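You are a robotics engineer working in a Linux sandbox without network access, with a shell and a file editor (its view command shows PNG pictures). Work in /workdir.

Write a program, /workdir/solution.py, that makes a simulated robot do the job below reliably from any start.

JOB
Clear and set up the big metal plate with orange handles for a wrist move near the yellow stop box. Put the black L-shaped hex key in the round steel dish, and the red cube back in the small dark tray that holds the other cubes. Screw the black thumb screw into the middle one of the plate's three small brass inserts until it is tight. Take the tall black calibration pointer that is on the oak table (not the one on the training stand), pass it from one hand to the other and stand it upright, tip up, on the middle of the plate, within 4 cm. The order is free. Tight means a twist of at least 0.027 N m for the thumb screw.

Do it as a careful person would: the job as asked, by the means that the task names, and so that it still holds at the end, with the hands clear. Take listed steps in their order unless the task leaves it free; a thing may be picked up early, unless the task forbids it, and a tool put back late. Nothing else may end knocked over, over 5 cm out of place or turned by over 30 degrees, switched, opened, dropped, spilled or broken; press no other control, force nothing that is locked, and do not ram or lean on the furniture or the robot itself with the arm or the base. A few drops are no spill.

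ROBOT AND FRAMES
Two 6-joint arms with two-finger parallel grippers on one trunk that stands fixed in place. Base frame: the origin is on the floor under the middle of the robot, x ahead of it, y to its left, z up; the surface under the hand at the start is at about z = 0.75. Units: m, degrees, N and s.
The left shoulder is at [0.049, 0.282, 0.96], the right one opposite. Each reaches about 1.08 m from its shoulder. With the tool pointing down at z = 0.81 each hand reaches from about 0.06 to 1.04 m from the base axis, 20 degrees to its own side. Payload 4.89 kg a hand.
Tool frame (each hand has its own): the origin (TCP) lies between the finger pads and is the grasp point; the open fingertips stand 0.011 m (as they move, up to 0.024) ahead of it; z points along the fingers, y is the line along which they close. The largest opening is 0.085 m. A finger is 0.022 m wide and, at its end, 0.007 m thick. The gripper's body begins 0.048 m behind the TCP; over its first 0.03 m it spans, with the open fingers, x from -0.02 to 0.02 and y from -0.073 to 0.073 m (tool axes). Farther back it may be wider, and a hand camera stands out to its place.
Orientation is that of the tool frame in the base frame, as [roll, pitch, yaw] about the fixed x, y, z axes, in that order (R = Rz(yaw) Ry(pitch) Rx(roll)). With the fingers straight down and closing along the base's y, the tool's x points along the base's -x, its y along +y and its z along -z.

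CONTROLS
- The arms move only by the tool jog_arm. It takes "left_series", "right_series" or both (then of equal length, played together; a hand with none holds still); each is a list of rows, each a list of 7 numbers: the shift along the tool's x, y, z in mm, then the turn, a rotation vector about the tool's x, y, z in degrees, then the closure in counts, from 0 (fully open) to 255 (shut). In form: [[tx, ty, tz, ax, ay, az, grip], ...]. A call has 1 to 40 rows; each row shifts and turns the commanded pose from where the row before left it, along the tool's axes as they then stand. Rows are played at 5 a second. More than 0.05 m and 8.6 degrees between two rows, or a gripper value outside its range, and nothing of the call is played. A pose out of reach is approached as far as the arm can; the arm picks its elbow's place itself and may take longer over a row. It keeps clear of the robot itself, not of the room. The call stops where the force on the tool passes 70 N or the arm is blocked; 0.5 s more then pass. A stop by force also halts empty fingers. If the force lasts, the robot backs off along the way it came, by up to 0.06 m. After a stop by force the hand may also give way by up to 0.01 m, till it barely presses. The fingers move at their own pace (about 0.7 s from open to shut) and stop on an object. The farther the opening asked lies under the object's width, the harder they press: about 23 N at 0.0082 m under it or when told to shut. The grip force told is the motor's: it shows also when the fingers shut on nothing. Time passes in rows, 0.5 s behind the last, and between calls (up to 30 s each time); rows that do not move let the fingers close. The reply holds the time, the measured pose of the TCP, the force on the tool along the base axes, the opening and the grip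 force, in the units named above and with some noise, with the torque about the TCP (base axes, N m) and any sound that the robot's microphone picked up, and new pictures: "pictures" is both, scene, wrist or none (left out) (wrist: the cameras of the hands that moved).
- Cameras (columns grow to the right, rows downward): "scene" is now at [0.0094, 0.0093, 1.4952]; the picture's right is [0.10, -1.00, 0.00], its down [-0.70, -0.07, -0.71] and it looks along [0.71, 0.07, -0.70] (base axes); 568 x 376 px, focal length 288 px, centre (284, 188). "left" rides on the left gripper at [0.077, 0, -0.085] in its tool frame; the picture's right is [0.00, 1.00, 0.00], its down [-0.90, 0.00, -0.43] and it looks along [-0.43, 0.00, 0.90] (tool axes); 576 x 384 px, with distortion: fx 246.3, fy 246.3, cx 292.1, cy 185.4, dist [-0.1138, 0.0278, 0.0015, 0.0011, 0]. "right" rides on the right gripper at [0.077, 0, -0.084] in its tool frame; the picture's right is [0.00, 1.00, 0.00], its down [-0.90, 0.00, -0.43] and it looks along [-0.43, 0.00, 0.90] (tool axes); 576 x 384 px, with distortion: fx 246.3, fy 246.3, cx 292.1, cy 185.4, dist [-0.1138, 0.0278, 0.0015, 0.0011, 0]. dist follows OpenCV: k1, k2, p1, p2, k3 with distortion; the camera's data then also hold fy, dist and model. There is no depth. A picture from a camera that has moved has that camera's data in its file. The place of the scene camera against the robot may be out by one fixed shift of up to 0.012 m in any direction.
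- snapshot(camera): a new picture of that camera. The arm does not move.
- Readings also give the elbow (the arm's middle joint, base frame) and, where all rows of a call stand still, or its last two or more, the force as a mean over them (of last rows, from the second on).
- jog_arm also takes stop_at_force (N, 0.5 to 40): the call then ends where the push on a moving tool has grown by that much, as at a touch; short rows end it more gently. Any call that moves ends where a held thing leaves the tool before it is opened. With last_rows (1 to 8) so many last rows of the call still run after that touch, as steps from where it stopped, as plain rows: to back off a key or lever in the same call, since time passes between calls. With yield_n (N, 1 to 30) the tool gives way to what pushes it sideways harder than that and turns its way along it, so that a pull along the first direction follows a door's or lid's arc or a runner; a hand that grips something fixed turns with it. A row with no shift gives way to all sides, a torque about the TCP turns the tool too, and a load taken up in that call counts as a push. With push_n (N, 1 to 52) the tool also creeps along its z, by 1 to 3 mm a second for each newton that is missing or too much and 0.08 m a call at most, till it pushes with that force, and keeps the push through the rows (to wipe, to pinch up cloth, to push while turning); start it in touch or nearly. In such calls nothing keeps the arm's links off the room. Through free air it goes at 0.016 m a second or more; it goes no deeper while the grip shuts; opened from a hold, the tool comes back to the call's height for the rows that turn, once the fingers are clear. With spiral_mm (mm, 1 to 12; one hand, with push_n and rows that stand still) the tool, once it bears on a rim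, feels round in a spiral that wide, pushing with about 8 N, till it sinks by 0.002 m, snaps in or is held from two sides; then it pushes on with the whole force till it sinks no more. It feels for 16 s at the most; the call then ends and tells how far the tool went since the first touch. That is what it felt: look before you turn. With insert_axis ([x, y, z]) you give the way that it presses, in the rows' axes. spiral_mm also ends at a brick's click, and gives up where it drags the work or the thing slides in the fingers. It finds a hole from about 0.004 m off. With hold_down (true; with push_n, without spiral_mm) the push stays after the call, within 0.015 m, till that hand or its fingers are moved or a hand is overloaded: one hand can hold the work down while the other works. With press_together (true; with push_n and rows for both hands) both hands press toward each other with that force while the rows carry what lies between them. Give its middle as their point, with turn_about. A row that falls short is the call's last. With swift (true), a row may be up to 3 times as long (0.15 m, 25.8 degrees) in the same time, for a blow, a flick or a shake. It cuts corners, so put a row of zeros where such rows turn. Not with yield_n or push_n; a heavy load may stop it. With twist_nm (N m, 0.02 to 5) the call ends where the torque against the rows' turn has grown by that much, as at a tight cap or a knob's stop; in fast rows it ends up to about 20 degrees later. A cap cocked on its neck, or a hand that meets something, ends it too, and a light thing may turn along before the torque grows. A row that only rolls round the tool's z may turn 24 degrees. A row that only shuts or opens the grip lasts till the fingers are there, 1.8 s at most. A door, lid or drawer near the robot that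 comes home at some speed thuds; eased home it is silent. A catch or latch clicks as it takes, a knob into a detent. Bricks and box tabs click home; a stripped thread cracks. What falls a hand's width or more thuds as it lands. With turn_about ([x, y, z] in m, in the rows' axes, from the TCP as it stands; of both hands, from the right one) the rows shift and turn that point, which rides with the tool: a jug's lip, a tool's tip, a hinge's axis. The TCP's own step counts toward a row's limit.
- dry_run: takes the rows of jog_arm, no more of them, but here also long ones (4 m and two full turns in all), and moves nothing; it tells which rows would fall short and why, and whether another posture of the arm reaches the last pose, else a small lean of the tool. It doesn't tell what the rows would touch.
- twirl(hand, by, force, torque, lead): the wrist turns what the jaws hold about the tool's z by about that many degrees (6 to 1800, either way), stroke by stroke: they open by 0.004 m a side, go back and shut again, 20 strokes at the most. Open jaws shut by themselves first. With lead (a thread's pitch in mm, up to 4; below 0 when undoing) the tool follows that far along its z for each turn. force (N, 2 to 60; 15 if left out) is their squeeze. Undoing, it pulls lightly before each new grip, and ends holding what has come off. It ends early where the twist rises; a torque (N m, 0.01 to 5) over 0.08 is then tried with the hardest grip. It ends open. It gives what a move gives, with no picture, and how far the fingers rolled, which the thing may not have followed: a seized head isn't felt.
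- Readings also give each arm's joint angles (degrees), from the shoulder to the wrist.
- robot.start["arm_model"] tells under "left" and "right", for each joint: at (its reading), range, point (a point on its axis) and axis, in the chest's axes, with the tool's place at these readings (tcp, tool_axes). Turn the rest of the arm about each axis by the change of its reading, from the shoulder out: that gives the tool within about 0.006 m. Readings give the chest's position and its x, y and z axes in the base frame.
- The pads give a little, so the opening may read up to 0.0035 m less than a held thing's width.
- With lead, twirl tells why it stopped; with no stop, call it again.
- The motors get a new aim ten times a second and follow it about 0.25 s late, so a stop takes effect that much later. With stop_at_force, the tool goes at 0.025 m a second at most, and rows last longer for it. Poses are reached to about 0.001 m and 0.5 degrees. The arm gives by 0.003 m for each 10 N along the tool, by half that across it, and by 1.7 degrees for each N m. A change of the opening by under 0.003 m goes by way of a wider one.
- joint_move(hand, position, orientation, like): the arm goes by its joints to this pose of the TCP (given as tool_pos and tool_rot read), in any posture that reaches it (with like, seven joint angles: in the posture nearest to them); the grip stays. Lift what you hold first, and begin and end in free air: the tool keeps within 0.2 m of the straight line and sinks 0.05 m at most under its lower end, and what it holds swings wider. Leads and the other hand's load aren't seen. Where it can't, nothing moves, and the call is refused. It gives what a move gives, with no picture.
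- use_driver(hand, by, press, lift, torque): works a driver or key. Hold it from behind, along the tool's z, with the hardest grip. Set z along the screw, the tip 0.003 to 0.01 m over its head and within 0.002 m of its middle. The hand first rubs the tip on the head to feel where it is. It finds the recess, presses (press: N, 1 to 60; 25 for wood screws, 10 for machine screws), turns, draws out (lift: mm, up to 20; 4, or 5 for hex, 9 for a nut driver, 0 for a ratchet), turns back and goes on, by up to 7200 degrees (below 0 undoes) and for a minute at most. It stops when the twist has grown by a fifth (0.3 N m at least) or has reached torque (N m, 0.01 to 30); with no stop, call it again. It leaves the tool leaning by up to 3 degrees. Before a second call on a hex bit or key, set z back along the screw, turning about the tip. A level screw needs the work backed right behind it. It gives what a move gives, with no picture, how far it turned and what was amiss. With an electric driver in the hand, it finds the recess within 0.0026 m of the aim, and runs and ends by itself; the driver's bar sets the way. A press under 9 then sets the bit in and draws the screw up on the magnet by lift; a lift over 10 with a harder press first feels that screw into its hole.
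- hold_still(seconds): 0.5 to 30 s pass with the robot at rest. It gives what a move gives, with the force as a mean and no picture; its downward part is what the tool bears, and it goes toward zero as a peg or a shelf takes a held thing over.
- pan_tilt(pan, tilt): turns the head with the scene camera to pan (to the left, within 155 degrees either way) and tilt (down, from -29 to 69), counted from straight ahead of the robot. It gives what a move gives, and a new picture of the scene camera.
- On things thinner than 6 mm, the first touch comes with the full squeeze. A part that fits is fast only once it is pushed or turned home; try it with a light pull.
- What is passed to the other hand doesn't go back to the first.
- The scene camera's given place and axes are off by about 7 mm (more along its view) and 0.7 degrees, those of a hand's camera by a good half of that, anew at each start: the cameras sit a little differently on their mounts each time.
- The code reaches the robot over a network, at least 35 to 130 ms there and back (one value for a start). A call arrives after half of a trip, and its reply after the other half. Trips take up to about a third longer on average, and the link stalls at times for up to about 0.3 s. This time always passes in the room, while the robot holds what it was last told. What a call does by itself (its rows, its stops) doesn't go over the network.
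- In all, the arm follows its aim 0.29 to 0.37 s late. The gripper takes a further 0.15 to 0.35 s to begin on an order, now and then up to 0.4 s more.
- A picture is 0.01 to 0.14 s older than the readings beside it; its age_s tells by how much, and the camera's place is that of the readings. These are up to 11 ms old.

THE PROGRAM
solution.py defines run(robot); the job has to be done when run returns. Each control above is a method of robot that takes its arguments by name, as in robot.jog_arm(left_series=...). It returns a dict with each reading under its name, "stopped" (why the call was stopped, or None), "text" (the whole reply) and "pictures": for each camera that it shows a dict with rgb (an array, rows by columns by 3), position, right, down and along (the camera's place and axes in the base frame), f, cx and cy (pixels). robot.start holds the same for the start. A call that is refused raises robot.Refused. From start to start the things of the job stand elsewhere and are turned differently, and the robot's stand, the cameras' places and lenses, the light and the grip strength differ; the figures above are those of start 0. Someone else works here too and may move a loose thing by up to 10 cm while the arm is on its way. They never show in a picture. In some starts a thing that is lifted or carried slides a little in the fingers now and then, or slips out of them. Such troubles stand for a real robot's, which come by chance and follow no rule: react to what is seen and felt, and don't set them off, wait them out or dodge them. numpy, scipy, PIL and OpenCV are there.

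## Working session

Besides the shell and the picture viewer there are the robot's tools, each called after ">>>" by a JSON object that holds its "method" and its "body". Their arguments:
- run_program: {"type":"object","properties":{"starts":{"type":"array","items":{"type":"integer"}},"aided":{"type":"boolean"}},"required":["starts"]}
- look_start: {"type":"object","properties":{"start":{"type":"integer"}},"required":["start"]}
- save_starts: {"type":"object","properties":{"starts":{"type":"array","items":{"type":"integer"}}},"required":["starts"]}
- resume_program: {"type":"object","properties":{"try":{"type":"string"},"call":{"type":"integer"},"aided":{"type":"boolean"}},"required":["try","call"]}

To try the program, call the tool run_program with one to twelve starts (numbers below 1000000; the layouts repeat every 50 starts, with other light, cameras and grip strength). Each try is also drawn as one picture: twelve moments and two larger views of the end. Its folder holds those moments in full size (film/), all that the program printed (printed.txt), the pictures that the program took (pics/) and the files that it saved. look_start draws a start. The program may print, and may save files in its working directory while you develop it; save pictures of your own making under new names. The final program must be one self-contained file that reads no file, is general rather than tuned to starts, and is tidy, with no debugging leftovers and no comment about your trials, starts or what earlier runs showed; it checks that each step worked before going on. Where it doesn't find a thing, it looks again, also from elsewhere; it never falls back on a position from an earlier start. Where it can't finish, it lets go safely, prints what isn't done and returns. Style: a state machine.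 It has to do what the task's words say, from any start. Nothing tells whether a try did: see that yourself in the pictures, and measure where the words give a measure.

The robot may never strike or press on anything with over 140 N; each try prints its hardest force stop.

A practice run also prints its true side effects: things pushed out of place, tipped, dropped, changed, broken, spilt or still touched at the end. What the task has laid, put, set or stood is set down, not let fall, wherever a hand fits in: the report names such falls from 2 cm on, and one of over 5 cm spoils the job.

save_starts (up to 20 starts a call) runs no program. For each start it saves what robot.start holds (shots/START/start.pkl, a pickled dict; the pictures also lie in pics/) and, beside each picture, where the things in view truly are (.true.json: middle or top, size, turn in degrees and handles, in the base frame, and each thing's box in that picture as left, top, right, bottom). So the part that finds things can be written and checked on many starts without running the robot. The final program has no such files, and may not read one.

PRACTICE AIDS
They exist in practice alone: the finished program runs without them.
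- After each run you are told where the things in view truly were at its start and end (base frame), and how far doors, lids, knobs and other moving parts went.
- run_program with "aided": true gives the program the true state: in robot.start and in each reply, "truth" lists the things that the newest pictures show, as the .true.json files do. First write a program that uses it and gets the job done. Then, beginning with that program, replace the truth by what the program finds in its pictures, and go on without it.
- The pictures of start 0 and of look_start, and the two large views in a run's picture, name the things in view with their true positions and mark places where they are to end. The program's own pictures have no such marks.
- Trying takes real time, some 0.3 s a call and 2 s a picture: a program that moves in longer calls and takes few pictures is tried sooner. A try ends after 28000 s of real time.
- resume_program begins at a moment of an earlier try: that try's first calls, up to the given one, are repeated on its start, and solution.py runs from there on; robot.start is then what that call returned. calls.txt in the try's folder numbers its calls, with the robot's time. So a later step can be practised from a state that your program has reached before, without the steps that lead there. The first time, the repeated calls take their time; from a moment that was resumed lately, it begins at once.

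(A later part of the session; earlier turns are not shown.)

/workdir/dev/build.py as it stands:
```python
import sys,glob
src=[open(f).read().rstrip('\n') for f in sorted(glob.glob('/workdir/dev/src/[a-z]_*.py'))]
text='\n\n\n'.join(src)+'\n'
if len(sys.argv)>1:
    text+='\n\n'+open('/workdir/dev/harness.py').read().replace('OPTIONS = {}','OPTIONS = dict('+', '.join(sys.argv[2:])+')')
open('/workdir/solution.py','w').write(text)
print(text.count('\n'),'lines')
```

>>> {"method": "run_program", "body": {"starts": [8,9,10,14,15,16], "aided": true}}

```text
start 8: the program ran to its end; ended at 614 s after 304 calls; force stops 0; side effects: none; picture: runs/014_start8/film.png
truly, at the start (base frame, m): hex key middle [0.82, -0.08, 0.784], turned -90.0 degrees; parts dish top [0.319, -0.256, 0.764], turned 179.0 degrees; red practice cube middle [0.8, 0.09, 0.797], turned -90.0 degrees; cube tray top [0.512, 0.285, 0.752], turned -90.0 degrees; calibration pointer middle [0.432, -0.038, 0.818], turned 138.0 degrees; fixture plate middle [0.857, 0.09, 0.785], turned -90.0 degrees; yellow box stop release knob middle [0.685, 0.297, 0.874], turned to -0.0 degrees (shut 0.0, open 40.0); yellow stop box middle [0.685, 0.304, 0.823], turned -90.0 degrees; black practice cube middle [0.531, 0.285, 0.768], turned -89.0 degrees; yellow practice cube middle [0.531, 0.323, 0.768], turned -91.0 degrees; blue practice cube middle [0.493, 0.285, 0.768], turned -90.0 degrees; green practice cube middle [0.493, 0.247, 0.768], turned -88.0 degrees; cube tray middle [0.512, 0.285, 0.758], turned -90.0 degrees; thumb screw middle [0.4, 0.12, 0.764], turned -90.0 degrees; steel parts dish middle [0.319, -0.256, 0.771], turned 179.0 degrees
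truly, at the end (base frame, m): hex key middle [0.318, -0.253, 0.766], turned 59.0 degrees; parts dish top [0.319, -0.256, 0.764], turned 179.0 degrees; red practice cube middle [0.491, 0.321, 0.768], turned -90.0 degrees; cube tray top [0.512, 0.285, 0.752], turned -90.0 degrees; calibration pointer middle [0.858, 0.09, 0.85], turned 9.0 degrees; fixture plate middle [0.857, 0.09, 0.785], turned -90.0 degrees; turntable power switch middle [0.302, -0.75, 0.823], turned to 0.0 degrees (shut 0.0, open 60.0); turntable mode switch middle [0.302, -0.805, 0.823], turned to 0.0 degrees (shut 0.0, open 60.0); yellow practice cube middle [0.531, 0.323, 0.768], turned -91.0 degrees; blue practice cube middle [0.493, 0.285, 0.768], turned -90.0 degrees; steel parts dish middle [0.319, -0.256, 0.771], turned 179.0 degrees; black practice cube middle [0.531, 0.285, 0.768], turned -89.0 degrees; cube tray middle [0.512, 0.285, 0.758], turned -90.0 degrees; yellow box stop release knob middle [0.685, 0.297, 0.874], turned to -0.0 degrees (shut 0.0, open 40.0); turntable disc middle [0.445, -0.86, 0.822], turned to 0.0 degrees (shut 0.0, open 360.0); green practice cube middle [0.493, 0.247, 0.768], turned -88.0 degrees
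truly, parts that move: yellow box stop release knob turns from 0 (shut) to 40 (open) degrees: -0 at the start, -0 to -0 on the way, -0 at the end; turntable disc turns from 0 (shut) to 360 (open) degrees: 0 at the start, 0 to 0 on the way, 0 at the end; turntable power switch turns from 0 (shut) to 60 (open) degrees: 0 at the start, 0 to 0 on the way, 0 at the end; yellow box stop button slides from 0 (shut) to 5 (open) mm: -0 at the start, -0 to -0 on the way, -0 at the end; turntable mode switch turns from 0 (shut) to 60 (open) degrees: 0 at the start, 0 to 0 on the way, 0 at the end
PLACE: the hex key slipped out of the right hand
PLACE: the red cube slipped out of the left hand
SEAT: the thumb screw slipped out of the left hand
All done.

start 9: the program ran to its end; ended at 505 s after 245 calls; force stops 0; side effects: none; picture: runs/014_start9/film.png
truly, at the start (base frame, m): hex key middle [0.87, -0.13, 0.784], turned -90.0 degrees; parts dish top [0.491, -0.212, 0.764], turned 119.0 degrees; red practice cube middle [0.85, 0.04, 0.797], turned -90.0 degrees; cube tray top [0.562, 0.235, 0.752], turned -90.0 degrees; calibration pointer middle [0.295, -0.125, 0.818], turned 21.0 degrees; fixture plate middle [0.907, 0.04, 0.785], turned -90.0 degrees; yellow box stop release knob middle [0.735, 0.247, 0.874], turned to -0.0 degrees (shut 0.0, open 40.0); green practice cube middle [0.543, 0.197, 0.768], turned -88.0 degrees; blue practice cube middle [0.543, 0.235, 0.768], turned -90.0 degrees; black practice cube middle [0.581, 0.235, 0.768], turned -89.0 degrees; steel parts dish middle [0.491, -0.212, 0.771], turned 119.0 degrees; yellow practice cube middle [0.581, 0.273, 0.768], turned -91.0 degrees; cube tray middle [0.562,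 0.235, 0.758], turned -90.0 degrees; yellow stop box middle [0.735, 0.254, 0.823], turned -90.0 degrees; thumb screw middle [0.45, 0.07, 0.764], turned -90.0 degrees
truly, at the end (base frame, m): hex key middle [0.49, -0.213, 0.766], turned -73.0 degrees; parts dish top [0.491, -0.212, 0.764], turned 119.0 degrees; red practice cube middle [0.579, 0.196, 0.768], turned -91.0 degrees; cube tray top [0.562, 0.235, 0.752], turned -90.0 degrees; calibration pointer middle [0.909, 0.037, 0.85], turned -87.0 degrees; fixture plate middle [0.907, 0.04, 0.785], turned -90.0 degrees; turntable power switch middle [0.352, -0.8, 0.823], turned to 0.0 degrees (shut 0.0, open 60.0); turntable mode switch middle [0.352, -0.855, 0.823], turned to 0.0 degrees (shut 0.0, open 60.0)
truly, parts that move: yellow box stop release knob turns from 0 (shut) to 40 (open) degrees: -0 at the start, -0 to -0 on the way, -0 at the end; yellow box stop button slides from 0 (shut) to 5 (open) mm: -0 at the start, -0 to -0 on the way, -0 at the end; mouse wheel turns from 0 (shut) to 360 (open) degrees: -0 at the start, -0 to -0 on the way, -0 at the end; turntable power switch turns from 0 (shut) to 60 (open) degrees: 0 at the start, 0 to 0 on the way, 0 at the end; turntable mode switch turns from 0 (shut) to 60 (open) degrees: 0 at the start, 0 to 0 on the way, 0 at the end
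PLACE: the hex key slipped out of the right hand
All done.

start 10: the program ran to its end; ended at 624 s after 319 calls; force stops 0; side effects: none; picture: runs/014_start10/film.png
truly, at the start (base frame, m): hex key middle [0.87, -0.08, 0.784], turned -90.0 degrees; parts dish top [0.355, -0.243, 0.764], turned 105.0 degrees; red practice cube middle [0.85, 0.09, 0.797], turned -90.0 degrees; cube tray top [0.562, 0.285, 0.752], turned -90.0 degrees; calibration pointer middle [0.352, 0.105, 0.818], turned 13.0 degrees; fixture plate middle [0.907, 0.09, 0.785], turned -90.0 degrees; yellow box stop release knob middle [0.735, 0.297, 0.874], turned to -0.0 degrees (shut 0.0, open 40.0); yellow box stop button middle [0.735, 0.297, 0.862], slid to -0.0 (shut 0.0, open 0.005); yellow stop box middle [0.735, 0.304, 0.823], turned -90.0 degrees; steel parts dish middle [0.355, -0.243, 0.771], turned 105.0 degrees; yellow practice cube middle [0.581, 0.323, 0.768], turned -91.0 degrees; black practice cube middle [0.581, 0.285, 0.768], turned -89.0 degrees; blue practice cube middle [0.543, 0.285, 0.768], turned -90.0 degrees; green practice cube middle [0.543, 0.247, 0.768], turned -88.0 degrees; cube tray middle [0.562, 0.285, 0.758], turned -90.0 degrees; thumb screw middle [0.45, 0.12, 0.764], turned -90.0 degrees
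truly, at the end (base frame, m): hex key middle [0.353, -0.242, 0.766], turned -118.0 degrees; parts dish top [0.355, -0.243, 0.764], turned 105.0 degrees; red practice cube middle [0.541, 0.322, 0.768], turned -89.0 degrees; cube tray top [0.562, 0.285, 0.752], turned -90.0 degrees; calibration pointer middle [0.906, 0.089, 0.85], turned 142.0 degrees; fixture plate middle [0.907, 0.09, 0.785], turned -90.0 degrees; turntable power switch middle [0.352, -0.75, 0.823], turned to 0.0 degrees (shut 0.0, open 60.0); turntable mode switch middle [0.352, -0.805, 0.823], turned to 0.0 degrees (shut 0.0, open 60.0); yellow practice cube middle [0.585, 0.323, 0.768], turned -90.0 degrees; steel parts dish middle [0.355, -0.243, 0.771], turned 105.0 degrees; blue practice cube middle [0.543, 0.285, 0.768], turned -90.0 degrees; turntable speed switch middle [0.352, -0.86, 0.823], turned to 0.0 degrees (shut 0.0, open 60.0)
truly, parts that move: yellow box stop release knob turns from 0 (shut) to 40 (open) degrees: -0 at the start, -0 to -0 on the way, -0 at the end; yellow box stop button slides from 0 (shut) to 5 (open) mm: -0 at the start, -0 to -0 on the way, -0 at the end; turntable power switch turns from 0 (shut) to 60 (open) degrees: 0 at the start, 0 to 0 on the way, 0 at the end; mouse wheel turns from 0 (shut) to 360 (open) degrees: -0 at the start, -0 to -0 on the way, -0 at the end; turntable mode switch turns from 0 (shut) to 60 (open) degrees: 0 at the start, 0 to 0 on the way, 0 at the end; turntable speed switch turns from 0 (shut) to 60 (open) degrees: 0 at the start, 0 to 0 on the way, 0 at the end
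PLACE: the hex key slipped out of the right hand
PLACE: the red cube slipped out of the left hand
SEAT: the thumb screw slipped out of the left hand
All done.

start 14: the program ran to its end; ended at 488 s after 237 calls; force stops 0; side effects: none; picture: runs/014_start14/film.png
truly, at the start (base frame, m): hex key middle [0.87, -0.08, 0.784], turned -90.0 degrees; parts dish top [0.37, -0.184, 0.764], turned -38.0 degrees; red practice cube middle [0.85, 0.09, 0.797], turned -90.0 degrees; cube tray top [0.562, 0.285, 0.752], turned -90.0 degrees; calibration pointer middle [0.372, 0.085, 0.818], turned 55.0 degrees; fixture plate middle [0.907, 0.09, 0.785], turned -90.0 degrees; yellow box stop release knob middle [0.735, 0.297, 0.874], turned to -0.0 degrees (shut 0.0, open 40.0); yellow stop box middle [0.735, 0.304, 0.823], turned -90.0 degrees; yellow practice cube middle [0.581, 0.323, 0.768], turned -91.0 degrees; black practice cube middle [0.581, 0.285, 0.768], turned -89.0 degrees; blue practice cube middle [0.543, 0.285, 0.768], turned -90.0 degrees; cube tray middle [0.562, 0.285, 0.758], turned -90.0 degrees; steel parts dish middle [0.37, -0.184, 0.771], turned -38.0 degrees; green practice cube middle [0.543, 0.247, 0.768], turned -88.0 degrees; thumb screw middle [0.45, 0.12, 0.764], turned -90.0 degrees
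truly, at the end (base frame, m): hex key middle [0.369, -0.186, 0.766], turned -69.0 degrees; parts dish top [0.37, -0.184, 0.764], turned -38.0 degrees; red practice cube middle [0.547, 0.318, 0.768], turned -92.0 degrees; cube tray top [0.562, 0.285, 0.752], turned -90.0 degrees; calibration pointer middle [0.913, 0.092, 0.85], turned 171.0 degrees; fixture plate middle [0.907, 0.09, 0.785], turned -90.0 degrees; turntable power switch middle [0.352, -0.75, 0.823], turned to 0.0 degrees (shut 0.0, open 60.0); turntable mode switch middle [0.352, -0.805, 0.823], turned to 0.0 degrees (shut 0.0, open 60.0); turntable speed switch middle [0.352, -0.86, 0.823], turned to 0.0 degrees (shut 0.0, open 60.0); yellow practice cube middle [0.581, 0.323, 0.768], turned -91.0 degrees; blue practice cube middle [0.543, 0.284, 0.768], turned -90.0 degrees
truly, parts that move: yellow box stop release knob turns from 0 (shut) to 40 (open) degrees: -0 at the start, -0 to -0 on the way, -0 at the end; turntable power switch turns from 0 (shut) to 60 (open) degrees: 0 at the start, 0 to 0 on the way, 0 at the end; turntable mode switch turns from 0 (shut) to 60 (open) degrees: 0 at the start, 0 to 0 on the way, 0 at the end; turntable speed switch turns from 0 (shut) to 60 (open) degrees: 0 at the start, 0 to 0 on the way, 0 at the end; yellow box stop button slides from 0 (shut) to 5 (open) mm: -0 at the start, -0 to -0 on the way, -0 at the end
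PICK: the red cube is no longer where it was
All done.

start 15: the program ran to its end; ended at 433 s after 220 calls; force stops 0; side effects: none; picture: runs/014_start15/film.png
truly, at the start (base frame, m): hex key middle [0.87, -0.18, 0.784], turned -90.0 degrees; parts dish top [0.342, -0.33, 0.764], turned 152.0 degrees; red practice cube middle [0.85, -0.01, 0.797], turned -90.0 degrees; cube tray top [0.562, 0.185, 0.752], turned -90.0 degrees; calibration pointer middle [0.351, -0.157, 0.818], turned 119.0 degrees; fixture plate middle [0.907, -0.01, 0.785], turned -90.0 degrees; yellow box stop release knob middle [0.735, 0.197, 0.874], turned to -0.0 degrees (shut 0.0, open 40.0); green practice cube middle [0.543, 0.147, 0.768], turned -88.0 degrees; blue practice cube middle [0.543, 0.185, 0.768], turned -90.0 degrees; black practice cube middle [0.581, 0.185, 0.768], turned -89.0 degrees; yellow practice cube middle [0.581, 0.223, 0.768], turned -91.0 degrees; cube tray middle [0.562, 0.185, 0.758], turned -90.0 degrees; yellow stop box middle [0.735, 0.204, 0.823], turned -90.0 degrees; thumb screw middle [0.45, 0.02, 0.764], turned -90.0 degrees; steel parts dish middle [0.342, -0.33, 0.771], turned 152.0 degrees
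truly, at the end (base frame, m): hex key middle [0.341, -0.327, 0.766], turned 128.0 degrees; parts dish top [0.342, -0.33, 0.764], turned 152.0 degrees; red practice cube middle [0.579, 0.147, 0.768], turned -91.0 degrees; cube tray top [0.562, 0.185, 0.752], turned -90.0 degrees; calibration pointer middle [0.908, -0.014, 0.85], turned 0.0 degrees; fixture plate middle [0.907, -0.01, 0.785], turned -90.0 degrees; steel parts dish middle [0.342, -0.33, 0.771], turned 152.0 degrees; turntable power switch middle [0.352, -0.85, 0.823], turned to 0.0 degrees (shut 0.0, open 60.0)
truly, parts that move: yellow box stop release knob turns from 0 (shut) to 40 (open) degrees: -0 at the start, -0 to -0 on the way, -0 at the end; yellow box stop button slides from 0 (shut) to 5 (open) mm: -0 at the start, -0 to -0 on the way, -0 at the end; mouse wheel turns from 0 (shut) to 360 (open) degrees: -0 at the start, -0 to -0 on the way, -0 at the end; turntable power switch turns from 0 (shut) to 60 (open) degrees: 0 at the start, 0 to 0 on the way, 0 at the end
All done.

start 16: the program ran to its end; ended at 428 s after 222 calls; force stops 0; side effects: none; picture: runs/014_start16/film.png
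truly, at the start (base frame, m): hex key middle [0.92, -0.18, 0.784], turned -90.0 degrees; parts dish top [0.522, -0.473, 0.764], turned 12.0 degrees; red practice cube middle [0.9, -0.01, 0.797], turned -90.0 degrees; cube tray top [0.612, 0.185, 0.752], turned -90.0 degrees; calibration pointer middle [0.404, -0.011, 0.818], turned -129.0 degrees; fixture plate middle [0.957, -0.01, 0.785], turned -90.0 degrees; yellow box stop release knob middle [0.785, 0.197, 0.874], turned to -0.0 degrees (shut 0.0, open 40.0); steel parts dish middle [0.522, -0.473, 0.771], turned 12.0 degrees; green practice cube middle [0.593, 0.147, 0.768], turned -88.0 degrees; blue practice cube middle [0.593, 0.185, 0.768], turned -90.0 degrees; black practice cube middle [0.631, 0.185, 0.768], turned -89.0 degrees; yellow practice cube middle [0.631, 0.223, 0.768], turned -91.0 degrees; thumb screw middle [0.5, 0.02, 0.764], turned -90.0 degrees; cube tray middle [0.612, 0.185, 0.758], turned -90.0 degrees; yellow stop box middle [0.785, 0.204, 0.823], turned -90.0 degrees
truly, at the end (base frame, m): hex key middle [0.521, -0.472, 0.766], turned -88.0 degrees; parts dish top [0.522, -0.473, 0.764], turned 12.0 degrees; red practice cube middle [0.626, 0.147, 0.768], turned -91.0 degrees; cube tray top [0.612, 0.185, 0.752], turned -90.0 degrees; calibration pointer middle [0.961, -0.011, 0.85], turned -141.0 degrees; fixture plate middle [0.957, -0.01, 0.785], turned -90.0 degrees; steel parts dish middle [0.522, -0.473, 0.771], turned 12.0 degrees; turntable power switch middle [0.402, -0.85, 0.823], turned to 0.0 degrees (shut 0.0, open 60.0)
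truly, parts that move: yellow box stop release knob turns from 0 (shut) to 40 (open) degrees: -0 at the start, -0 to -0 on the way, -0 at the end; turntable power switch turns from 0 (shut) to 60 (open) degrees: 0 at the start, 0 to 0 on the way, 0 at the end; yellow box stop button slides from 0 (shut) to 5 (open) mm: -0 at the start, -0 to -0 on the way, -0 at the end; mouse wheel turns from 0 (shut) to 360 (open) degrees: -0 at the start, -0 to -0 on the way, -0 at the end; turntable disc turns from 0 (shut) to 360 (open) degrees: 0 at the start, 0 to 0 on the way, 0 at the end; laptop lid turns from 0 (shut) to 113 (open) degrees: 113.1 at the start, 113.1 to 113.1 on the way, 113.1 at the end
All done.
```

```bash
cd /workdir; for s in 8 10; do grep -E "SETBACK|spot.? thumb|track thumb|lower|spot3" runs/014_start$s/log.txt | cut -c1-170; echo; done; python3 dev/build.py dev
```

```text
   74.7   spot thumb screw OK 1.08 at [0.4034 0.1196 0.7643] yaw -1 head down err [ 3.4 -0.4  0.3] pic#12 cpu 1.0
   97.4   spot thumb screw OK 1.00 at [0.4    0.1201 0.7643] yaw 1 upright err [-0.   0.1  0.3] pic#16 cpu 0.2
  103.8   spot3 thumb screw OK 0.98 at [0.3999 0.1201 0.7643] yaw -1 upright err [-0.1  0.1  0.3] pic#16 cpu 0.5
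  114.4   spot3 red cube OK 0.78 at [0.8001 0.0904 0.7968] yaw 0 upright err [ 0.1  0.4 -0.2] pic#19 cpu 0.2
  163.0 SETBACK place the hex key slipped out of the right hand
  216.4   lower -> 9.999999999987796e-05
  246.9   spot3 red cube OK 0.78 at [0.8002 0.0908 0.7968] yaw -270 upright err [ 0.2  0.8 -0.2] pic#39 cpu 0.3
  282.8 SETBACK place the red cube slipped out of the left hand
  328.3   lower -> 0.007500000000000062
  414.9   lower -> 0.001542294724516724
  429.6   spot thumb screw OK 0.99 at [0.4    0.12   0.7643] yaw 2 upright err [0.  0.  0.3] pic#61 cpu 0.1
  436.0   spot3 thumb screw OK 0.98 at [0.4002 0.1199 0.7643] yaw -0 upright err [ 0.2 -0.1  0.3] pic#61 cpu 0.5
  442.9   track thumb screw OK 0.98 at [0.3999 0.1199 0.7643] yaw -0 upright err [-0.1 -0.1  0.3] pic#64 cpu 0.0
  448.9   track thumb screw OK 0.97 at [0.4    0.1198 0.7643] yaw 4 upright err [ 0.  -0.2  0.3] pic#65 cpu 0.0
  453.2   track thumb screw OK 0.95 at [0.4001 0.1198 0.7643] yaw 6 upright err [ 0.1 -0.2  0.3] pic#66 cpu 0.0
  468.2 SETBACK seat the thumb screw slipped out of the left hand
  471.1   spot thumb screw NO 0.24 at [0.5771 0.0607 0.7643] yaw 0 upright err [106.1 -35.3   0.3] pic#67 cpu 0.2
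  473.9   spot thumb screw OK 0.53 at [0.4652 0.0976 0.7615] yaw -20 lying err [-5.8  1.6 -2.5] pic#68 cpu 0.4
  477.3   spot thumb screw OK 1.02 at [0.4707 0.0958 0.7643] yaw -1 head down err [-0.3 -0.2  0.3] pic#69 cpu 0.2
  483.7   spot3 thumb screw OK 0.98 at [0.4707 0.0959 0.7643] yaw -0 head down err [-0.3 -0.1  0.3] pic#69 cpu 0.3
  488.1   track thumb screw OK 0.98 at [0.4706 0.0962 0.7643] yaw 1 head down err [-0.4  0.2  0.3] pic#72 cpu 0.0
  492.9   track thumb screw OK 0.96 at [0.471  0.096  0.7643] yaw -0 head down err [ 0.  -0.   0.3] pic#73 cpu 0.0
  497.2   track thumb screw OK 0.89 at [0.4713 0.0958 0.7643] yaw -8 head down err [ 0.3 -0.2  0.3] pic#74 cpu 0.0
  520.8   lower -> 0.001259999615547902
  529.1   spot thumb screw OK 0.80 at [0.5241 0.0668 0.7615] yaw -225 lying err [ 11.1 -11.2  -0.5] pic#75 cpu 0.1
  535.5   spot3 thumb screw OK 1.03 at [0.5127 0.0781 0.7615] yaw -45 lying err [-0.3  0.1 -0.5] pic#75 cpu 0.5
  539.8   track thumb screw OK 0.95 at [0.5128 0.0782 0.7615] yaw -45 lying err [-0.2  0.2 -0.5] pic#78 cpu 0.0
  543.5   track thumb screw OK 0.96 at [0.5131 0.0783 0.7615] yaw -45 lying err [ 0.1  0.3 -0.5] pic#79 cpu 0.0
  547.8   track thumb screw OK 0.82 at [0.5137 0.078  0.7615] yaw -45 lying err [ 0.7  0.  -0.5] pic#80 cpu 0.0
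  572.4   lower -> 0.000348603710302986

   72.3   spot thumb screw OK 0.95 at [0.4528 0.1193 0.7647] yaw 0 head down err [ 2.8 -0.7  0.7] pic#12 cpu 0.9
   94.0   spot thumb screw OK 0.99 at [0.4502 0.1201 0.7647] yaw 1 upright err [0.2 0.1 0.7] pic#16 cpu 0.2
  100.1   spot3 thumb screw OK 0.98 at [0.4503 0.1201 0.7647] yaw 1 upright err [0.3 0.1 0.7] pic#16 cpu 0.5
  167.7 SETBACK place the hex key slipped out of the right hand
  211.7   lower -> 0.00029433741482753906
  272.6 SETBACK place the red cube slipped out of the left hand
  322.3   lower -> 0.005900000000000127
  405.0   lower -> 0.006659229719583326
  417.3   spot thumb screw OK 0.99 at [0.4497 0.1197 0.7647] yaw 3 upright err [-0.3 -0.3  0.7] pic#59 cpu 0.1
  425.8   spot3 thumb screw OK 0.97 at [0.4499 0.1198 0.7647] yaw -2 upright err [-0.1 -0.2  0.7] pic#59 cpu 0.4
  434.6   track thumb screw OK 0.98 at [0.4501 0.1198 0.7647] yaw -1 upright err [ 0.1 -0.2  0.7] pic#62 cpu 0.0
  438.1   track thumb screw OK 0.97 at [0.4498 0.1198 0.7647] yaw 3 upright err [-0.2 -0.2  0.7] pic#63 cpu 0.0
  442.3   track thumb screw OK 0.96 at [0.4497 0.1201 0.7647] yaw 5 upright err [-0.3  0.1  0.7] pic#64 cpu 0.0
  458.5 SETBACK seat the thumb screw slipped out of the left hand
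  461.3   spot thumb screw OK 1.06 at [0.5914 0.0663 0.7647] yaw 1 head down err [-0.6  0.3  0.7] pic#65 cpu 0.2
  464.3   spot thumb screw OK 1.01 at [0.5917 0.0658 0.7647] yaw 2 head down err [-0.3 -0.2  0.7] pic#66 cpu 0.1
  470.4   spot3 thumb screw OK 1.03 at [0.5919 0.0661 0.7647] yaw 7 head down err [-0.1  0.1  0.7] pic#66 cpu 0.4
  476.0   track thumb screw OK 0.99 at [0.5917 0.0662 0.7647] yaw 5 head down err [-0.3  0.2  0.7] pic#69 cpu 0.0
  479.4   track thumb screw OK 0.97 at [0.5916 0.0656 0.7647] yaw 5 head down err [-0.4 -0.4  0.7] pic#70 cpu 0.0
  483.6   track thumb screw OK 0.93 at [0.5916 0.0658 0.7647] yaw 3 head down err [-0.4 -0.2  0.7] pic#71 cpu 0.0
  506.4   lower -> 0.0006651633368109922
  514.4   spot thumb screw OK 0.83 at [ 0.5712 -0.0095  0.7619] yaw 89 lying err [  0.2 -15.5  -0.1] pic#72 cpu 0.2
  520.5   spot3 thumb screw OK 1.05 at [0.5714 0.0064 0.7619] yaw -90 lying err [ 0.4  0.4 -0.1] pic#72 cpu 0.6
  530.2   track thumb screw OK 0.98 at [0.571  0.0072 0.7619] yaw -90 lying err [ 0.   1.2 -0.1] pic#75 cpu 0.0
  532.6   track thumb screw OK 0.98 at [0.5709 0.008  0.7619] yaw -89 lying err [-0.1  2.  -0.1] pic#76 cpu 0.0
  536.9   track thumb screw OK 0.94 at [0.571  0.0082 0.7619] yaw -91 lying err [-0.   2.2 -0.1] pic#77 cpu 0.0
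  557.9   lower -> 0.0006011811410865375
  614.6   spot3 red cube OK 0.76 at [0.541  0.3221 0.7682] yaw 1 upright err [-0.   0.1  0.2] pic#81 cpu 0.3

1759 lines
```

>>> {"method": "run_program", "body": {"starts": [17,18,19,6], "aided": true}}

```text
start 17: the program ran to its end; ended at 715 s after 257 calls; force stops 0; side effects: none; picture: runs/015_start17/film.png
truly, at the start (base frame, m): hex key middle [0.87, -0.13, 0.784], turned -90.0 degrees; parts dish top [0.358, -0.059, 0.764], turned -28.0 degrees; red practice cube middle [0.85, 0.04, 0.797], turned -90.0 degrees; cube tray top [0.562, 0.235, 0.752], turned -90.0 degrees; calibration pointer middle [0.432, 0.157, 0.818], turned 78.0 degrees; fixture plate middle [0.907, 0.04, 0.785], turned -90.0 degrees; yellow box stop release knob middle [0.735, 0.247, 0.874], turned to -0.0 degrees (shut 0.0, open 40.0); yellow stop box middle [0.735, 0.254, 0.823], turned -90.0 degrees; yellow practice cube middle [0.581, 0.273, 0.768], turned -91.0 degrees; black practice cube middle [0.581, 0.235, 0.768], turned -89.0 degrees; blue practice cube middle [0.543, 0.235, 0.768], turned -90.0 degrees; green practice cube middle [0.543, 0.197, 0.768], turned -88.0 degrees; cube tray middle [0.562, 0.235, 0.758], turned -90.0 degrees
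truly, at the end (base frame, m): hex key middle [0.356, -0.061, 0.766], turned -109.0 degrees; parts dish top [0.358, -0.059, 0.764], turned -28.0 degrees; red practice cube middle [0.578, 0.195, 0.768], turned -90.0 degrees; cube tray top [0.562, 0.235, 0.752], turned -90.0 degrees; calibration pointer middle [0.908, 0.038, 0.85], turned 81.0 degrees; fixture plate middle [0.907, 0.04, 0.785], turned -90.0 degrees; turntable power switch middle [0.352, -0.8, 0.823], turned to 0.0 degrees (shut 0.0, open 60.0); turntable mode switch middle [0.352, -0.855, 0.823], turned to 0.0 degrees (shut 0.0, open 60.0)
truly, parts that move: yellow box stop release knob turns from 0 (shut) to 40 (open) degrees: -0 at the start, -0 to -0 on the way, -0 at the end; turntable power switch turns from 0 (shut) to 60 (open) degrees: 0 at the start, 0 to 0 on the way, 0 at the end; yellow box stop button slides from 0 (shut) to 5 (open) mm: -0 at the start, -0 to -0 on the way, -0 at the end; mouse wheel turns from 0 (shut) to 360 (open) degrees: -0 at the start, -0 to -0 on the way, -0 at the end; turntable mode switch turns from 0 (shut) to 60 (open) degrees: 0 at the start, 0 to 0 on the way, 0 at the end
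All done.

start 18: the program ran to its end; ended at 802 s after 303 calls; force stops 0; side effects: none; picture: runs/015_start18/film.png
truly, at the start (base frame, m): hex key middle [0.92, -0.13, 0.784], turned -90.0 degrees; parts dish top [0.514, -0.338, 0.764], turned 178.0 degrees; red practice cube middle [0.9, 0.04, 0.797], turned -90.0 degrees; cube tray top [0.612, 0.235, 0.752], turned -90.0 degrees; calibration pointer middle [0.337, 0.014, 0.818], turned -96.0 degrees; fixture plate middle [0.957, 0.04, 0.785], turned -90.0 degrees; yellow box stop release knob middle [0.785, 0.246, 0.874], turned to -0.0 degrees (shut 0.0, open 40.0); blue practice cube middle [0.593, 0.235, 0.768], turned -90.0 degrees; yellow practice cube middle [0.631, 0.273, 0.768], turned -91.0 degrees; black practice cube middle [0.631, 0.235, 0.768], turned -89.0 degrees; green practice cube middle [0.593, 0.197, 0.768], turned -88.0 degrees; cube tray middle [0.612, 0.235, 0.758], turned -90.0 degrees; yellow stop box middle [0.785, 0.254, 0.823], turned -90.0 degrees; steel parts dish middle [0.514, -0.338, 0.771], turned 178.0 degrees; thumb screw middle [0.5, 0.07, 0.764], turned -90.0 degrees
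truly, at the end (base frame, m): hex key middle [0.512, -0.339, 0.766], turned -77.0 degrees; parts dish top [0.514, -0.338, 0.764], turned 178.0 degrees; red practice cube middle [0.63, 0.196, 0.768], turned -92.0 degrees; cube tray top [0.612, 0.235, 0.752], turned -90.0 degrees; middle threaded brass insert middle [0.779, -0.023, 0.778], turned -90.0 degrees; calibration pointer middle [0.957, 0.041, 0.85], turned -1.0 degrees; fixture plate middle [0.957, 0.04, 0.785], turned -90.0 degrees; turntable power switch middle [0.402, -0.8, 0.823], turned to 0.0 degrees (shut 0.0, open 60.0); steel parts dish middle [0.514, -0.338, 0.771], turned 178.0 degrees; turntable mode switch middle [0.402, -0.855, 0.823], turned to 0.0 degrees (shut 0.0, open 60.0)
truly, parts that move: yellow box stop release knob turns from 0 (shut) to 40 (open) degrees: -0 at the start, -0 to -0 on the way, -0 at the end; turntable power switch turns from 0 (shut) to 60 (open) degrees: 0 at the start, 0 to 0 on the way, 0 at the end; turntable mode switch turns from 0 (shut) to 60 (open) degrees: 0 at the start, 0 to 0 on the way, 0 at the end; yellow box stop button slides from 0 (shut) to 5 (open) mm: -0 at the start, -0 to -0 on the way, -0 at the end; mouse wheel turns from 0 (shut) to 360 (open) degrees: -0 at the start, -0 to -0 on the way, -0 at the end
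PICK: the hex key is no longer where it was
All done.

start 19: the program ran to its end; ended at 790 s after 269 calls; force stops 0; side effects: none; picture: runs/015_start19/film.png
truly, at the start (base frame, m): hex key middle [0.92, -0.13, 0.784], turned -90.0 degrees; parts dish top [0.511, -0.373, 0.764], turned 118.0 degrees; red practice cube middle [0.9, 0.04, 0.797], turned -90.0 degrees; cube tray top [0.612, 0.235, 0.752], turned -90.0 degrees; calibration pointer middle [0.41, -0.193, 0.818], turned 31.0 degrees; fixture plate middle [0.957, 0.04, 0.785], turned -90.0 degrees; green practice cube middle [0.593, 0.197, 0.768], turned -88.0 degrees; thumb screw middle [0.5, 0.07, 0.764], turned -90.0 degrees; blue practice cube middle [0.593, 0.235, 0.768], turned -90.0 degrees; black practice cube middle [0.631, 0.235, 0.768], turned -89.0 degrees; yellow box stop release knob middle [0.785, 0.246, 0.874], turned to -0.0 degrees (shut 0.0, open 40.0); cube tray middle [0.612, 0.235, 0.758], turned -90.0 degrees; yellow practice cube middle [0.631, 0.273, 0.768], turned -91.0 degrees; yellow stop box middle [0.785, 0.254, 0.823], turned -90.0 degrees; steel parts dish middle [0.511, -0.373, 0.771], turned 118.0 degrees
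truly, at the end (base frame, m): hex key middle [0.513, -0.373, 0.766], turned -111.0 degrees; parts dish top [0.511, -0.373, 0.764], turned 118.0 degrees; red practice cube middle [0.629, 0.197, 0.768], turned -90.0 degrees; cube tray top [0.612, 0.235, 0.752], turned -90.0 degrees; middle threaded brass insert middle [0.779, -0.023, 0.778], turned -90.0 degrees; calibration pointer middle [0.956, 0.041, 0.85], turned -58.0 degrees; fixture plate middle [0.957, 0.04, 0.785], turned -90.0 degrees; steel parts dish middle [0.511, -0.373, 0.771], turned 118.0 degrees; turntable power switch middle [0.402, -0.8, 0.823], turned to 0.0 degrees (shut 0.0, open 60.0); turntable mode switch middle [0.402, -0.855, 0.823], turned to 0.0 degrees (shut 0.0, open 60.0)
truly, parts that move: yellow box stop release knob turns from 0 (shut) to 40 (open) degrees: -0 at the start, -0 to -0 on the way, -0 at the end; turntable power switch turns from 0 (shut) to 60 (open) degrees: 0 at the start, 0 to 0 on the way, 0 at the end; yellow box stop button slides from 0 (shut) to 5 (open) mm: -0 at the start, -0 to -0 on the way, -0 at the end; mouse wheel turns from 0 (shut) to 360 (open) degrees: -0 at the start, -0 to -0 on the way, -0 at the end; turntable mode switch turns from 0 (shut) to 60 (open) degrees: 0 at the start, 0 to 0 on the way, 0 at the end
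PICK: the hex key slipped out of the right hand
All done.

start 6: the program ran to its end; ended at 828 s after 322 calls; force stops 0; side effects: none; picture: runs/015_start6/film.png
truly, at the start (base frame, m): hex key middle [0.92, -0.18, 0.784], turned -90.0 degrees; parts dish top [0.403, -0.347, 0.764], turned 61.0 degrees; red practice cube middle [0.9, -0.01, 0.797], turned -90.0 degrees; cube tray top [0.612, 0.185, 0.752], turned -90.0 degrees; calibration pointer middle [0.397, 0.02, 0.818], turned -125.0 degrees; fixture plate middle [0.957, -0.01, 0.785], turned -90.0 degrees; yellow box stop release knob middle [0.785, 0.196, 0.874], turned to -0.0 degrees (shut 0.0, open 40.0); black practice cube middle [0.631, 0.185, 0.768], turned -89.0 degrees; blue practice cube middle [0.593, 0.185, 0.768], turned -90.0 degrees; green practice cube middle [0.593, 0.147, 0.768], turned -88.0 degrees; yellow practice cube middle [0.631, 0.223, 0.768], turned -91.0 degrees; yellow stop box middle [0.785, 0.204, 0.823], turned -90.0 degrees; cube tray middle [0.612, 0.185, 0.758], turned -90.0 degrees; thumb screw middle [0.5, 0.02, 0.764], turned -90.0 degrees; steel parts dish middle [0.403, -0.347, 0.771], turned 61.0 degrees
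truly, at the end (base frame, m): hex key middle [0.403, -0.347, 0.766], turned -134.0 degrees; parts dish top [0.403, -0.347, 0.764], turned 61.0 degrees; red practice cube middle [0.63, 0.146, 0.768], turned -93.0 degrees; cube tray top [0.612, 0.185, 0.752], turned -90.0 degrees; calibration pointer middle [0.96, -0.01, 0.85], turned 129.0 degrees; fixture plate middle [0.957, -0.01, 0.785], turned -90.0 degrees; steel parts dish middle [0.403, -0.347, 0.771], turned 61.0 degrees; turntable power switch middle [0.402, -0.85, 0.823], turned to 0.0 degrees (shut 0.0, open 60.0)
truly, parts that move: yellow box stop release knob turns from 0 (shut) to 40 (open) degrees: -0 at the start, -0 to -0 on the way, -0 at the end; turntable power switch turns from 0 (shut) to 60 (open) degrees: 0 at the start, 0 to 0 on the way, 0 at the end; yellow box stop button slides from 0 (shut) to 5 (open) mm: -0 at the start, -0 to -0 on the way, -0 at the end; mouse wheel turns from 0 (shut) to 360 (open) degrees: -0 at the start, -0 to -0 on the way, -0 at the end
PLACE: the hex key slipped out of the right hand
SEAT: the thumb screw slipped out of the left hand
All done.
```

```bash
cd /workdir; awk '/STATE SEAT/{p=1} p' runs/015_start17/log.txt | sed -n 1,95p | sed -E 's/ +/ /g; s/jog_arm //' | cut -c1-420; for s in 18 19 6; do grep -E "comes_loose|resists|knob_h|SOUND" runs/015_start$s/log.txt | cut -c1-200; done
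```

```text
 376.1 STATE SEAT thumb screw
 379.2 l 12 [ 0.7333 -0.0211 0.8754 -39.701 0.3 ] w 0.0241 F [-0.3, 0.6, -0.6] 
 382.7 l 14 {'stop_at_force': 3} [ 0.7333 -0.0209 0.8395 -39.701 0.3 ] w 0.0241 F [-0.9, 0.1, 0.2] 
 387.7 l 28 {'stop_at_force': 3} [ 0.7337 -0.021 0.8198 -39.701 0.3 ] w 0.0241 F [0.7, 0.2, 0.2] STOP stopped in row 22 (left hand): the force on the tool changed by as much as was asked; the commanded pose now lies on the row's line, as far along as the tool got 
 387.7 lower -> -0.0009037157929219219
 394.1 l 3 {'push_n': 5, 'spiral_mm': 4} [ 0.7306 -0.0246 0.8188 -39.2984 0.3 ] w 0.0235 F [0.0, 2.5, 1.0] STOP stopped in row 3 (left hand): it sank and bears again, or is held from two sides; the commanded pose is now the measured one 
 394.1 TEXT ['t: 394.1', "left joints allow a turn about the tool's z of: [160.0, -190.0]", 'the left tool went since the first touch: [-0.003, -0.0034, -0.0009]', 'stopped in row 3 (left hand): it sank and bears again, or is held from two sides; the commanded pose is now the measured one']
 395.6 l 4 [ 0.7308 -0.0246 0.8187 -39.3 -0. ] w 0.0235 F [-6.4, 1.9, 2.8] 
 397.2 l 4 [ 0.7307 -0.0246 0.8187 -39.3 0.1 ] w 0.0235 F [1.8, 3.2, 2.3] 
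 398.7 l 4 [ 0.7307 -0.0245 0.8187 -39.3003 0.2 ] w 0.0241 F [0.2, -2.2, 2.3] 
 400.2 l 4 [ 0.7307 -0.0247 0.8186 -39.3 -0.1 ] w 0.0241 F [-0.4, 4.0, 2.7] 
 401.3 l 2 [ 0.7307 -0.0246 0.8186 -39.3 -0. ] w 0.0241 F [-0.1, 2.0, 0.6] 
 402.6 l 1 [ 0.7306 -0.0254 0.8186 -39.3021 0.3 ] w 0.0415 F [-0.4, -0.2, 0.0] 
 403.9 l 3 [ 0.7302 -0.0245 0.8483 -39.3021 0.3 ] w 0.0415 F [-0.1, -0.4, -1.0] 
 405.4 l 4 [ 0.7306 -0.0244 0.9279 -39.3021 0.3 ] w 0.0415 F [0.3, -0.2, -0.1] 
 405.4 STATE TIGHTEN thumb screw
 407.4 l 6 [ 0.7297 -0.0231 0.9275 -44.9 -0. ] w 0.0415 F [0.3, -0.5, 0.7] 
 408.3 l 1 [ 0.7297 -0.023 0.9276 -44.9 -0. ] w 0.0415 F [-0.4, 0.3, 0.0] pic#57 
 408.3 track thumb screw OK 0.97 at [ 0.7287 -0.0232 0.7964] yaw -0 upright err [-0.3 -0.2 0.4] pic#57 cpu 0.0
 409.9 l 4 [ 0.7295 -0.0233 0.8631 -44.9 -0. ] w 0.0415 F [0.4, 1.6, -0.3] 
 410.8 l 1 [ 0.7296 -0.0232 0.8631 -44.9 -0. ] w 0.0415 F [0.3, -0.2, -0.4] pic#58 
 410.8 track thumb screw OK 0.95 at [ 0.7291 -0.0236 0.7964] yaw -3 upright err [ 0.1 -0.6 0.4] pic#58 cpu 0.0
 414.1 l 13 {'stop_at_force': 3} [ 0.7289 -0.0232 0.8177 -44.9 -0. ] w 0.0415 F [0.8, 0.0, 0.2] 
 415.1 l 1 [ 0.7289 -0.0232 0.8177 -44.9 -0. ] w 0.0415 F [0.1, 0.2, -0.9] pic#59 
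 415.1 track thumb screw OK 0.91 at [ 0.7293 -0.0238 0.7964] yaw 1 upright err [ 0.3 -0.8 0.4] pic#59 cpu 0.0
 416.4 l 2 [ 0.7289 -0.0232 0.8177 -44.9 -0. ] w 0.0415 F [-0.1, -0.2, 0.0] 
 480.0 twirl l 0 {'hand': 'left', 'by': 1500, 'lead': 0.7, 'torque': 0.06} [ 0.7293 -0.0232 0.8167 -175.3972 -0.2 ] w 0.0353 F [0.4, -0.2, 0.1] 
 480.0 TEXT ['t: 480.0', 'fingers rolled: 1030.0', 'strokes: 7']
 481.3 l 1 [ 0.7293 -0.0232 0.8166 -175.3972 -0.2 ] w 0.0402 F [0.2, -0.1, 0.0] 
 486.0 l 20 [ 0.7295 -0.0235 0.8166 -45. 0.3 ] w 0.0402 F [0.8, -0.2, -0.3] 
 487.6 l 1 [ 0.7295 -0.0235 0.8165 -45. 0.3 ] w 0.0268 F [-1.0, -0.2, -0.6] 
 489.5 l 1 [ 0.7294 -0.0236 0.8166 -45. 0.3 ] w 0.0237 F [0.3, 0.6, 0.3] 
 490.8 l 1 [ 0.7294 -0.0235 0.8166 -45. 0.3 ] w 0.0237 F [-1.1, 0.5, -0.2] 
 492.2 l 8 {'stop_at_force': 4} [ 0.7293 -0.0235 0.8166 -45. 0.2 ] w 0.0237 F [-0.1, -0.5, 0.3] STOP stopped in row 4 (left hand): the force on the tool changed by as much as was asked; the commanded pose now lies on the row's line, as far along as the tool got 
 494.1 l 1 [ 0.7293 -0.0235 0.8166 -45. 0.2 ] w 0.0404 F [0.5, -0.3, -0.1] 
 495.2 l 2 [ 0.7296 -0.0226 0.8166 -44.9995 -0.1 ] w 0.0404 F [0.4, -1.0, -0.1] 
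 496.4 l 2 [ 0.7285 -0.0239 0.8166 -44.9995 -0.1 ] w 0.0404 F [0.2, 0.0, -0.5] 
 497.5 l 2 [ 0.7293 -0.0226 0.8166 -44.9995 -0.1 ] w 0.0404 F [-0.4, -0.3, -0.5] 
 497.5 comes_loose -> False
 560.8 twirl l 0 {'hand': 'left', 'by': 1500, 'lead': 0.7, 'torque': 0.06} [ 0.7292 -0.0233 0.8144 -174.9028 0.4 ] w 0.0353 F [0.5, 0.3, 0.6] 
 560.8 TEXT ['t: 560.8', 'fingers rolled: 1030.0', 'strokes: 7']
 562.1 l 1 [ 0.7291 -0.0233 0.8145 -174.8993 -0.1 ] w 0.0405 F [-0.7, 1.0, -1.3] 
 566.8 l 20 [ 0.7291 -0.0234 0.8149 -44.9995 0.1 ] w 0.0405 F [0.5, -0.6, -0.7] 
 630.7 twirl l 0 {'hand': 'left', 'by': 1500, 'lead': 0.7, 'torque': 0.06} [ 0.7292 -0.0232 0.8128 -174.9002 -0.1 ] w 0.0352 F [-0.3, 1.0, 0.1] 
 630.7 TEXT ['t: 630.7', 'fingers rolled: 1030.0', 'strokes: 7']
 632.0 l 1 [ 0.7292 -0.0232 0.8128 -174.9002 -0.1 ] w 0.0406 F [-0.4, -0.4, 0.4] 
 636.7 l 20 [ 0.729 -0.0233 0.8127 -45.3005 -0.1 ] w 0.0406 F [-0.2, 0.4, -0.5] 
 662.3 twirl l 0 {'hand': 'left', 'by': 1500, 'lead': 0.7, 'torque': 0.06} [ 0.7291 -0.0233 0.8115 -35.7003 -0.1 ] w 0.0351 F [0.4, -0.3, -0.4] STOP the twist at the wrist rose to the torque asked for 
 662.3 TEXT ['t: 662.3', 'fingers rolled: 159.0', 'strokes: 4', 'stopped: the twist at the wrist rose to the torque asked for']
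 663.8 l 1 [ 0.7291 -0.0233 0.8115 -35.7003 -0.1 ] w 0.0401 F [0.2, 0.7, 0.2] 
 665.3 l 4 [ 0.729 -0.0233 0.8114 -45.1003 -0.1 ] w 0.0401 F [0.3, -0.5, -0.7] 
 666.8 l 1 [ 0.7291 -0.0232 0.8115 -45.1003 -0.1 ] w 0.0241 F [0.6, 0.1, 0.3] 
 668.0 l 35 {'twist_nm': 0.08} [ 0.7291 -0.0232 0.8115 -46.5003 -0.1 ] w 0.0241 F [0.8, 0.2, -0.6] STOP stopped in row 3 (left hand): the torque grew by the amount asked; the commanded pose is now the measured one 
 668.0 TEXT ['t: 668.0', "left joints allow a turn about the tool's z of: [150.0, -190.0]", 'stopped in row 3 (left hand): the torque grew by the amount asked; the commanded pose is now the measured one']
 669.3 l 1 [ 0.729 -0.0232 0.8115 -46.4003 -0.1 ] w 0.0401 F [-0.1, -0.7, -0.2] 
 670.4 l 2 [ 0.729 -0.0232 0.8114 -44.9003 -0.1 ] w 0.0401 F [0.1, -0.5, -0.1] 
 670.4 resists_turning -> True
 671.7 l 3 [ 0.7282 -0.0225 0.8423 -44.9003 -0.1 ] w 0.0401 F [0.0, -0.5, -0.5] 
 673.2 l 1 [ 0.7282 -0.0226 0.8422 -44.9003 -0.1 ] w 0.0001 F [0.3, 0.1, 0.5] 
 677.0 l 22 {'stop_at_force': 3} [ 0.7283 -0.023 0.828 -44.9003 -0.1 ] w 0.0001 F [0.1, -0.1, 0.1] STOP stopped in row 16 (left hand): the force on the tool changed by as much as was asked; the commanded pose now lies on the row's line, as far along as the tool got 
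 678.1 l 2 [ 0.7294 -0.023 0.8418 -44.9007 0.2 ] w 0.0001 F [0.1, 0.1, 0.2] 
 679.6 l 1 [ 0.7294 -0.023 0.8418 -44.9007 0.2 ] w 0.0401 F [0.2, -0.5, -0.5] 
 680.9 l 3 [ 0.7291 -0.024 0.8115 -44.9007 0.2 ] w 0.0401 F [0.3, -0.1, 0.6] 
 680.9 knob_height -> 0.022112795188356626
 682.6 l 5 [ 0.7291 -0.0233 0.9273 -44.9007 0.2 ] w 0.0401 F [0.4, -0.4, 0.4] 
 682.6 STATE CHOOSE thumb screw
 682.6 STATE FIND hex key
 686.1 l 13 [ 0.3812 -0.0985 0.9615 -57.9003 0.1 ] w 0.0853 F [0.0, -0.6, 0.0] 
 687.0 l 1 [ 0.3814 -0.0985 0.9614 -57.9005 0.1 ] w 0.0853 F [0.1, 0.3, -0.7] pic#60 
 687.0 spot dish OK 0.94 at [ 0.3573 -0.0585 0.7499] yaw -14 upright err [ -0.7 0.5 -21.1] pic#60 cpu 0.0
 688.6 l 4 [ 0.3602 -0.1275 0.9572 -60.9005 0.1 ] w 0.0853 F [-0.9, -0.5, 0.3] 
 689.5 l 1 [ 0.3603 -0.1275 0.9573 -60.9005 0.1 ] w 0.0853 F [0.0, -0.5, 0.7] pic#61 
 689.5 spot hex key OK 0.97 at [ 0.3555 -0.0605 0.7664] yaw -109 upright err [-0.5 0.5 0.4] pic#61 cpu 0.9
 689.5 STATE CHOOSE hex key
 689.5 STATE FIND red cube
 693.7 l 12 [ 0.5799 0.1951 0.951 -64.7995 -0.1 ] w 0.0853 F [0.5, -0.1, 0.4] 
 694.6 l 1 [ 0.5798 0.195 0.951 -64.7995 -0.1 ] w 0.0853 F [-1.2, 1.2, -0.3] pic#62 
 694.6 spot tray OK 0.98 at [0.5618 0.2359 0.7579] yaw -180 upright err [-0.2 0.9 -0.1] pic#62 cpu 0.1
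 694.6 slots [(1.31, [-0.019, -0.038]), (0.57, [-0.019, 0.0]), (1.1, [-0.019, 0.038]), (0.03, [0.019, -0.038]), (1.47, [0.019, 0.0]), (0.7, [0.019, 0.038])]
 696.6 l 4 [ 0.5936 0.1537 0.9567 -68.401 0.3 ] w 0.0853 F [-0.8, 0.6, 0.5] 
 697.5 l 1 [ 0.5936 0.1537 0.9568 -68.401 0.3 ] w 0.0853 F [0.8, 0.7, -1.0] pic#63 
 697.5 spot red cube OK 0.87 at [0.5775 0.1948 0.7679] yaw -269 upright err [-0.5 -0.2 -0.1] pic#63 cpu 0.1
 699.6 l 6 [ 0.6863 0.1923 0.9561 -68.401 0.3 ] w 0.0853 F [-0.2, -0.1, 0.8] 
 700.5 l 1 [ 0.6862 0.1923 0.9561 -68.401 0.3 ] w 0.0853 F [0.2, 1.3, -0.5] pic#64 
 702.9 l 8 [ 0.5012 0.1163 0.9568 -68.401 0.3 ] w 0.0853 F [0.1, -0.3, -0.5] 
 703.8 l 1 [ 0.5013 0.1163 0.9567 -68.401 0.3 ] w 0.0853 F [-1.0, -0.1, 0.3] pic#65 
 703.8 spot3 red cube OK 0.64 at [0.5767 0.1948 0.7679] yaw 1 upright err [-1.3 -0.2 -0.1] pic#63 cpu 0.3
 703.8 STATE CHOOSE red cube
 703.8 STATE FIND pointer
 708.1 l 16 [ 0.8202 0.0056 1.048 -158.9511 -14.8001] w 0.0853 F [0.4, 1.0, -0.1] 
 709.0 l 1 [ 0.8201 0.0056 1.0481 -158.9511 -14.8001] w 0.0853 F [0.3, 0.3, -0.6] pic#66 
 709.0 spot pointer OK 0.99 at [0.9081 0.0382 0.8504] yaw 81 upright err [0.1 0.2 0.4] pic#66 cpu 0.4
 709.0 STATE CHOOSE pointer
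 709.0 STATE FINISH pointer
 715.0 l 24 [ 0.3781 0.5196 1.0973 0.3007 -0.2 ] w 0.0853 F [-0.6, -0.4, 0.2] 
  582.2   comes_loose -> False
  757.6   resists_turning -> True
  768.4   knob_height -> 0.02198385508281997
  566.8   comes_loose -> False
  744.1   resists_turning -> True
  754.7   knob_height -> 0.02212296330061958
  628.8   comes_loose -> False
  786.2   resists_turning -> True
  796.3   knob_height -> 0.022140417604544105
```

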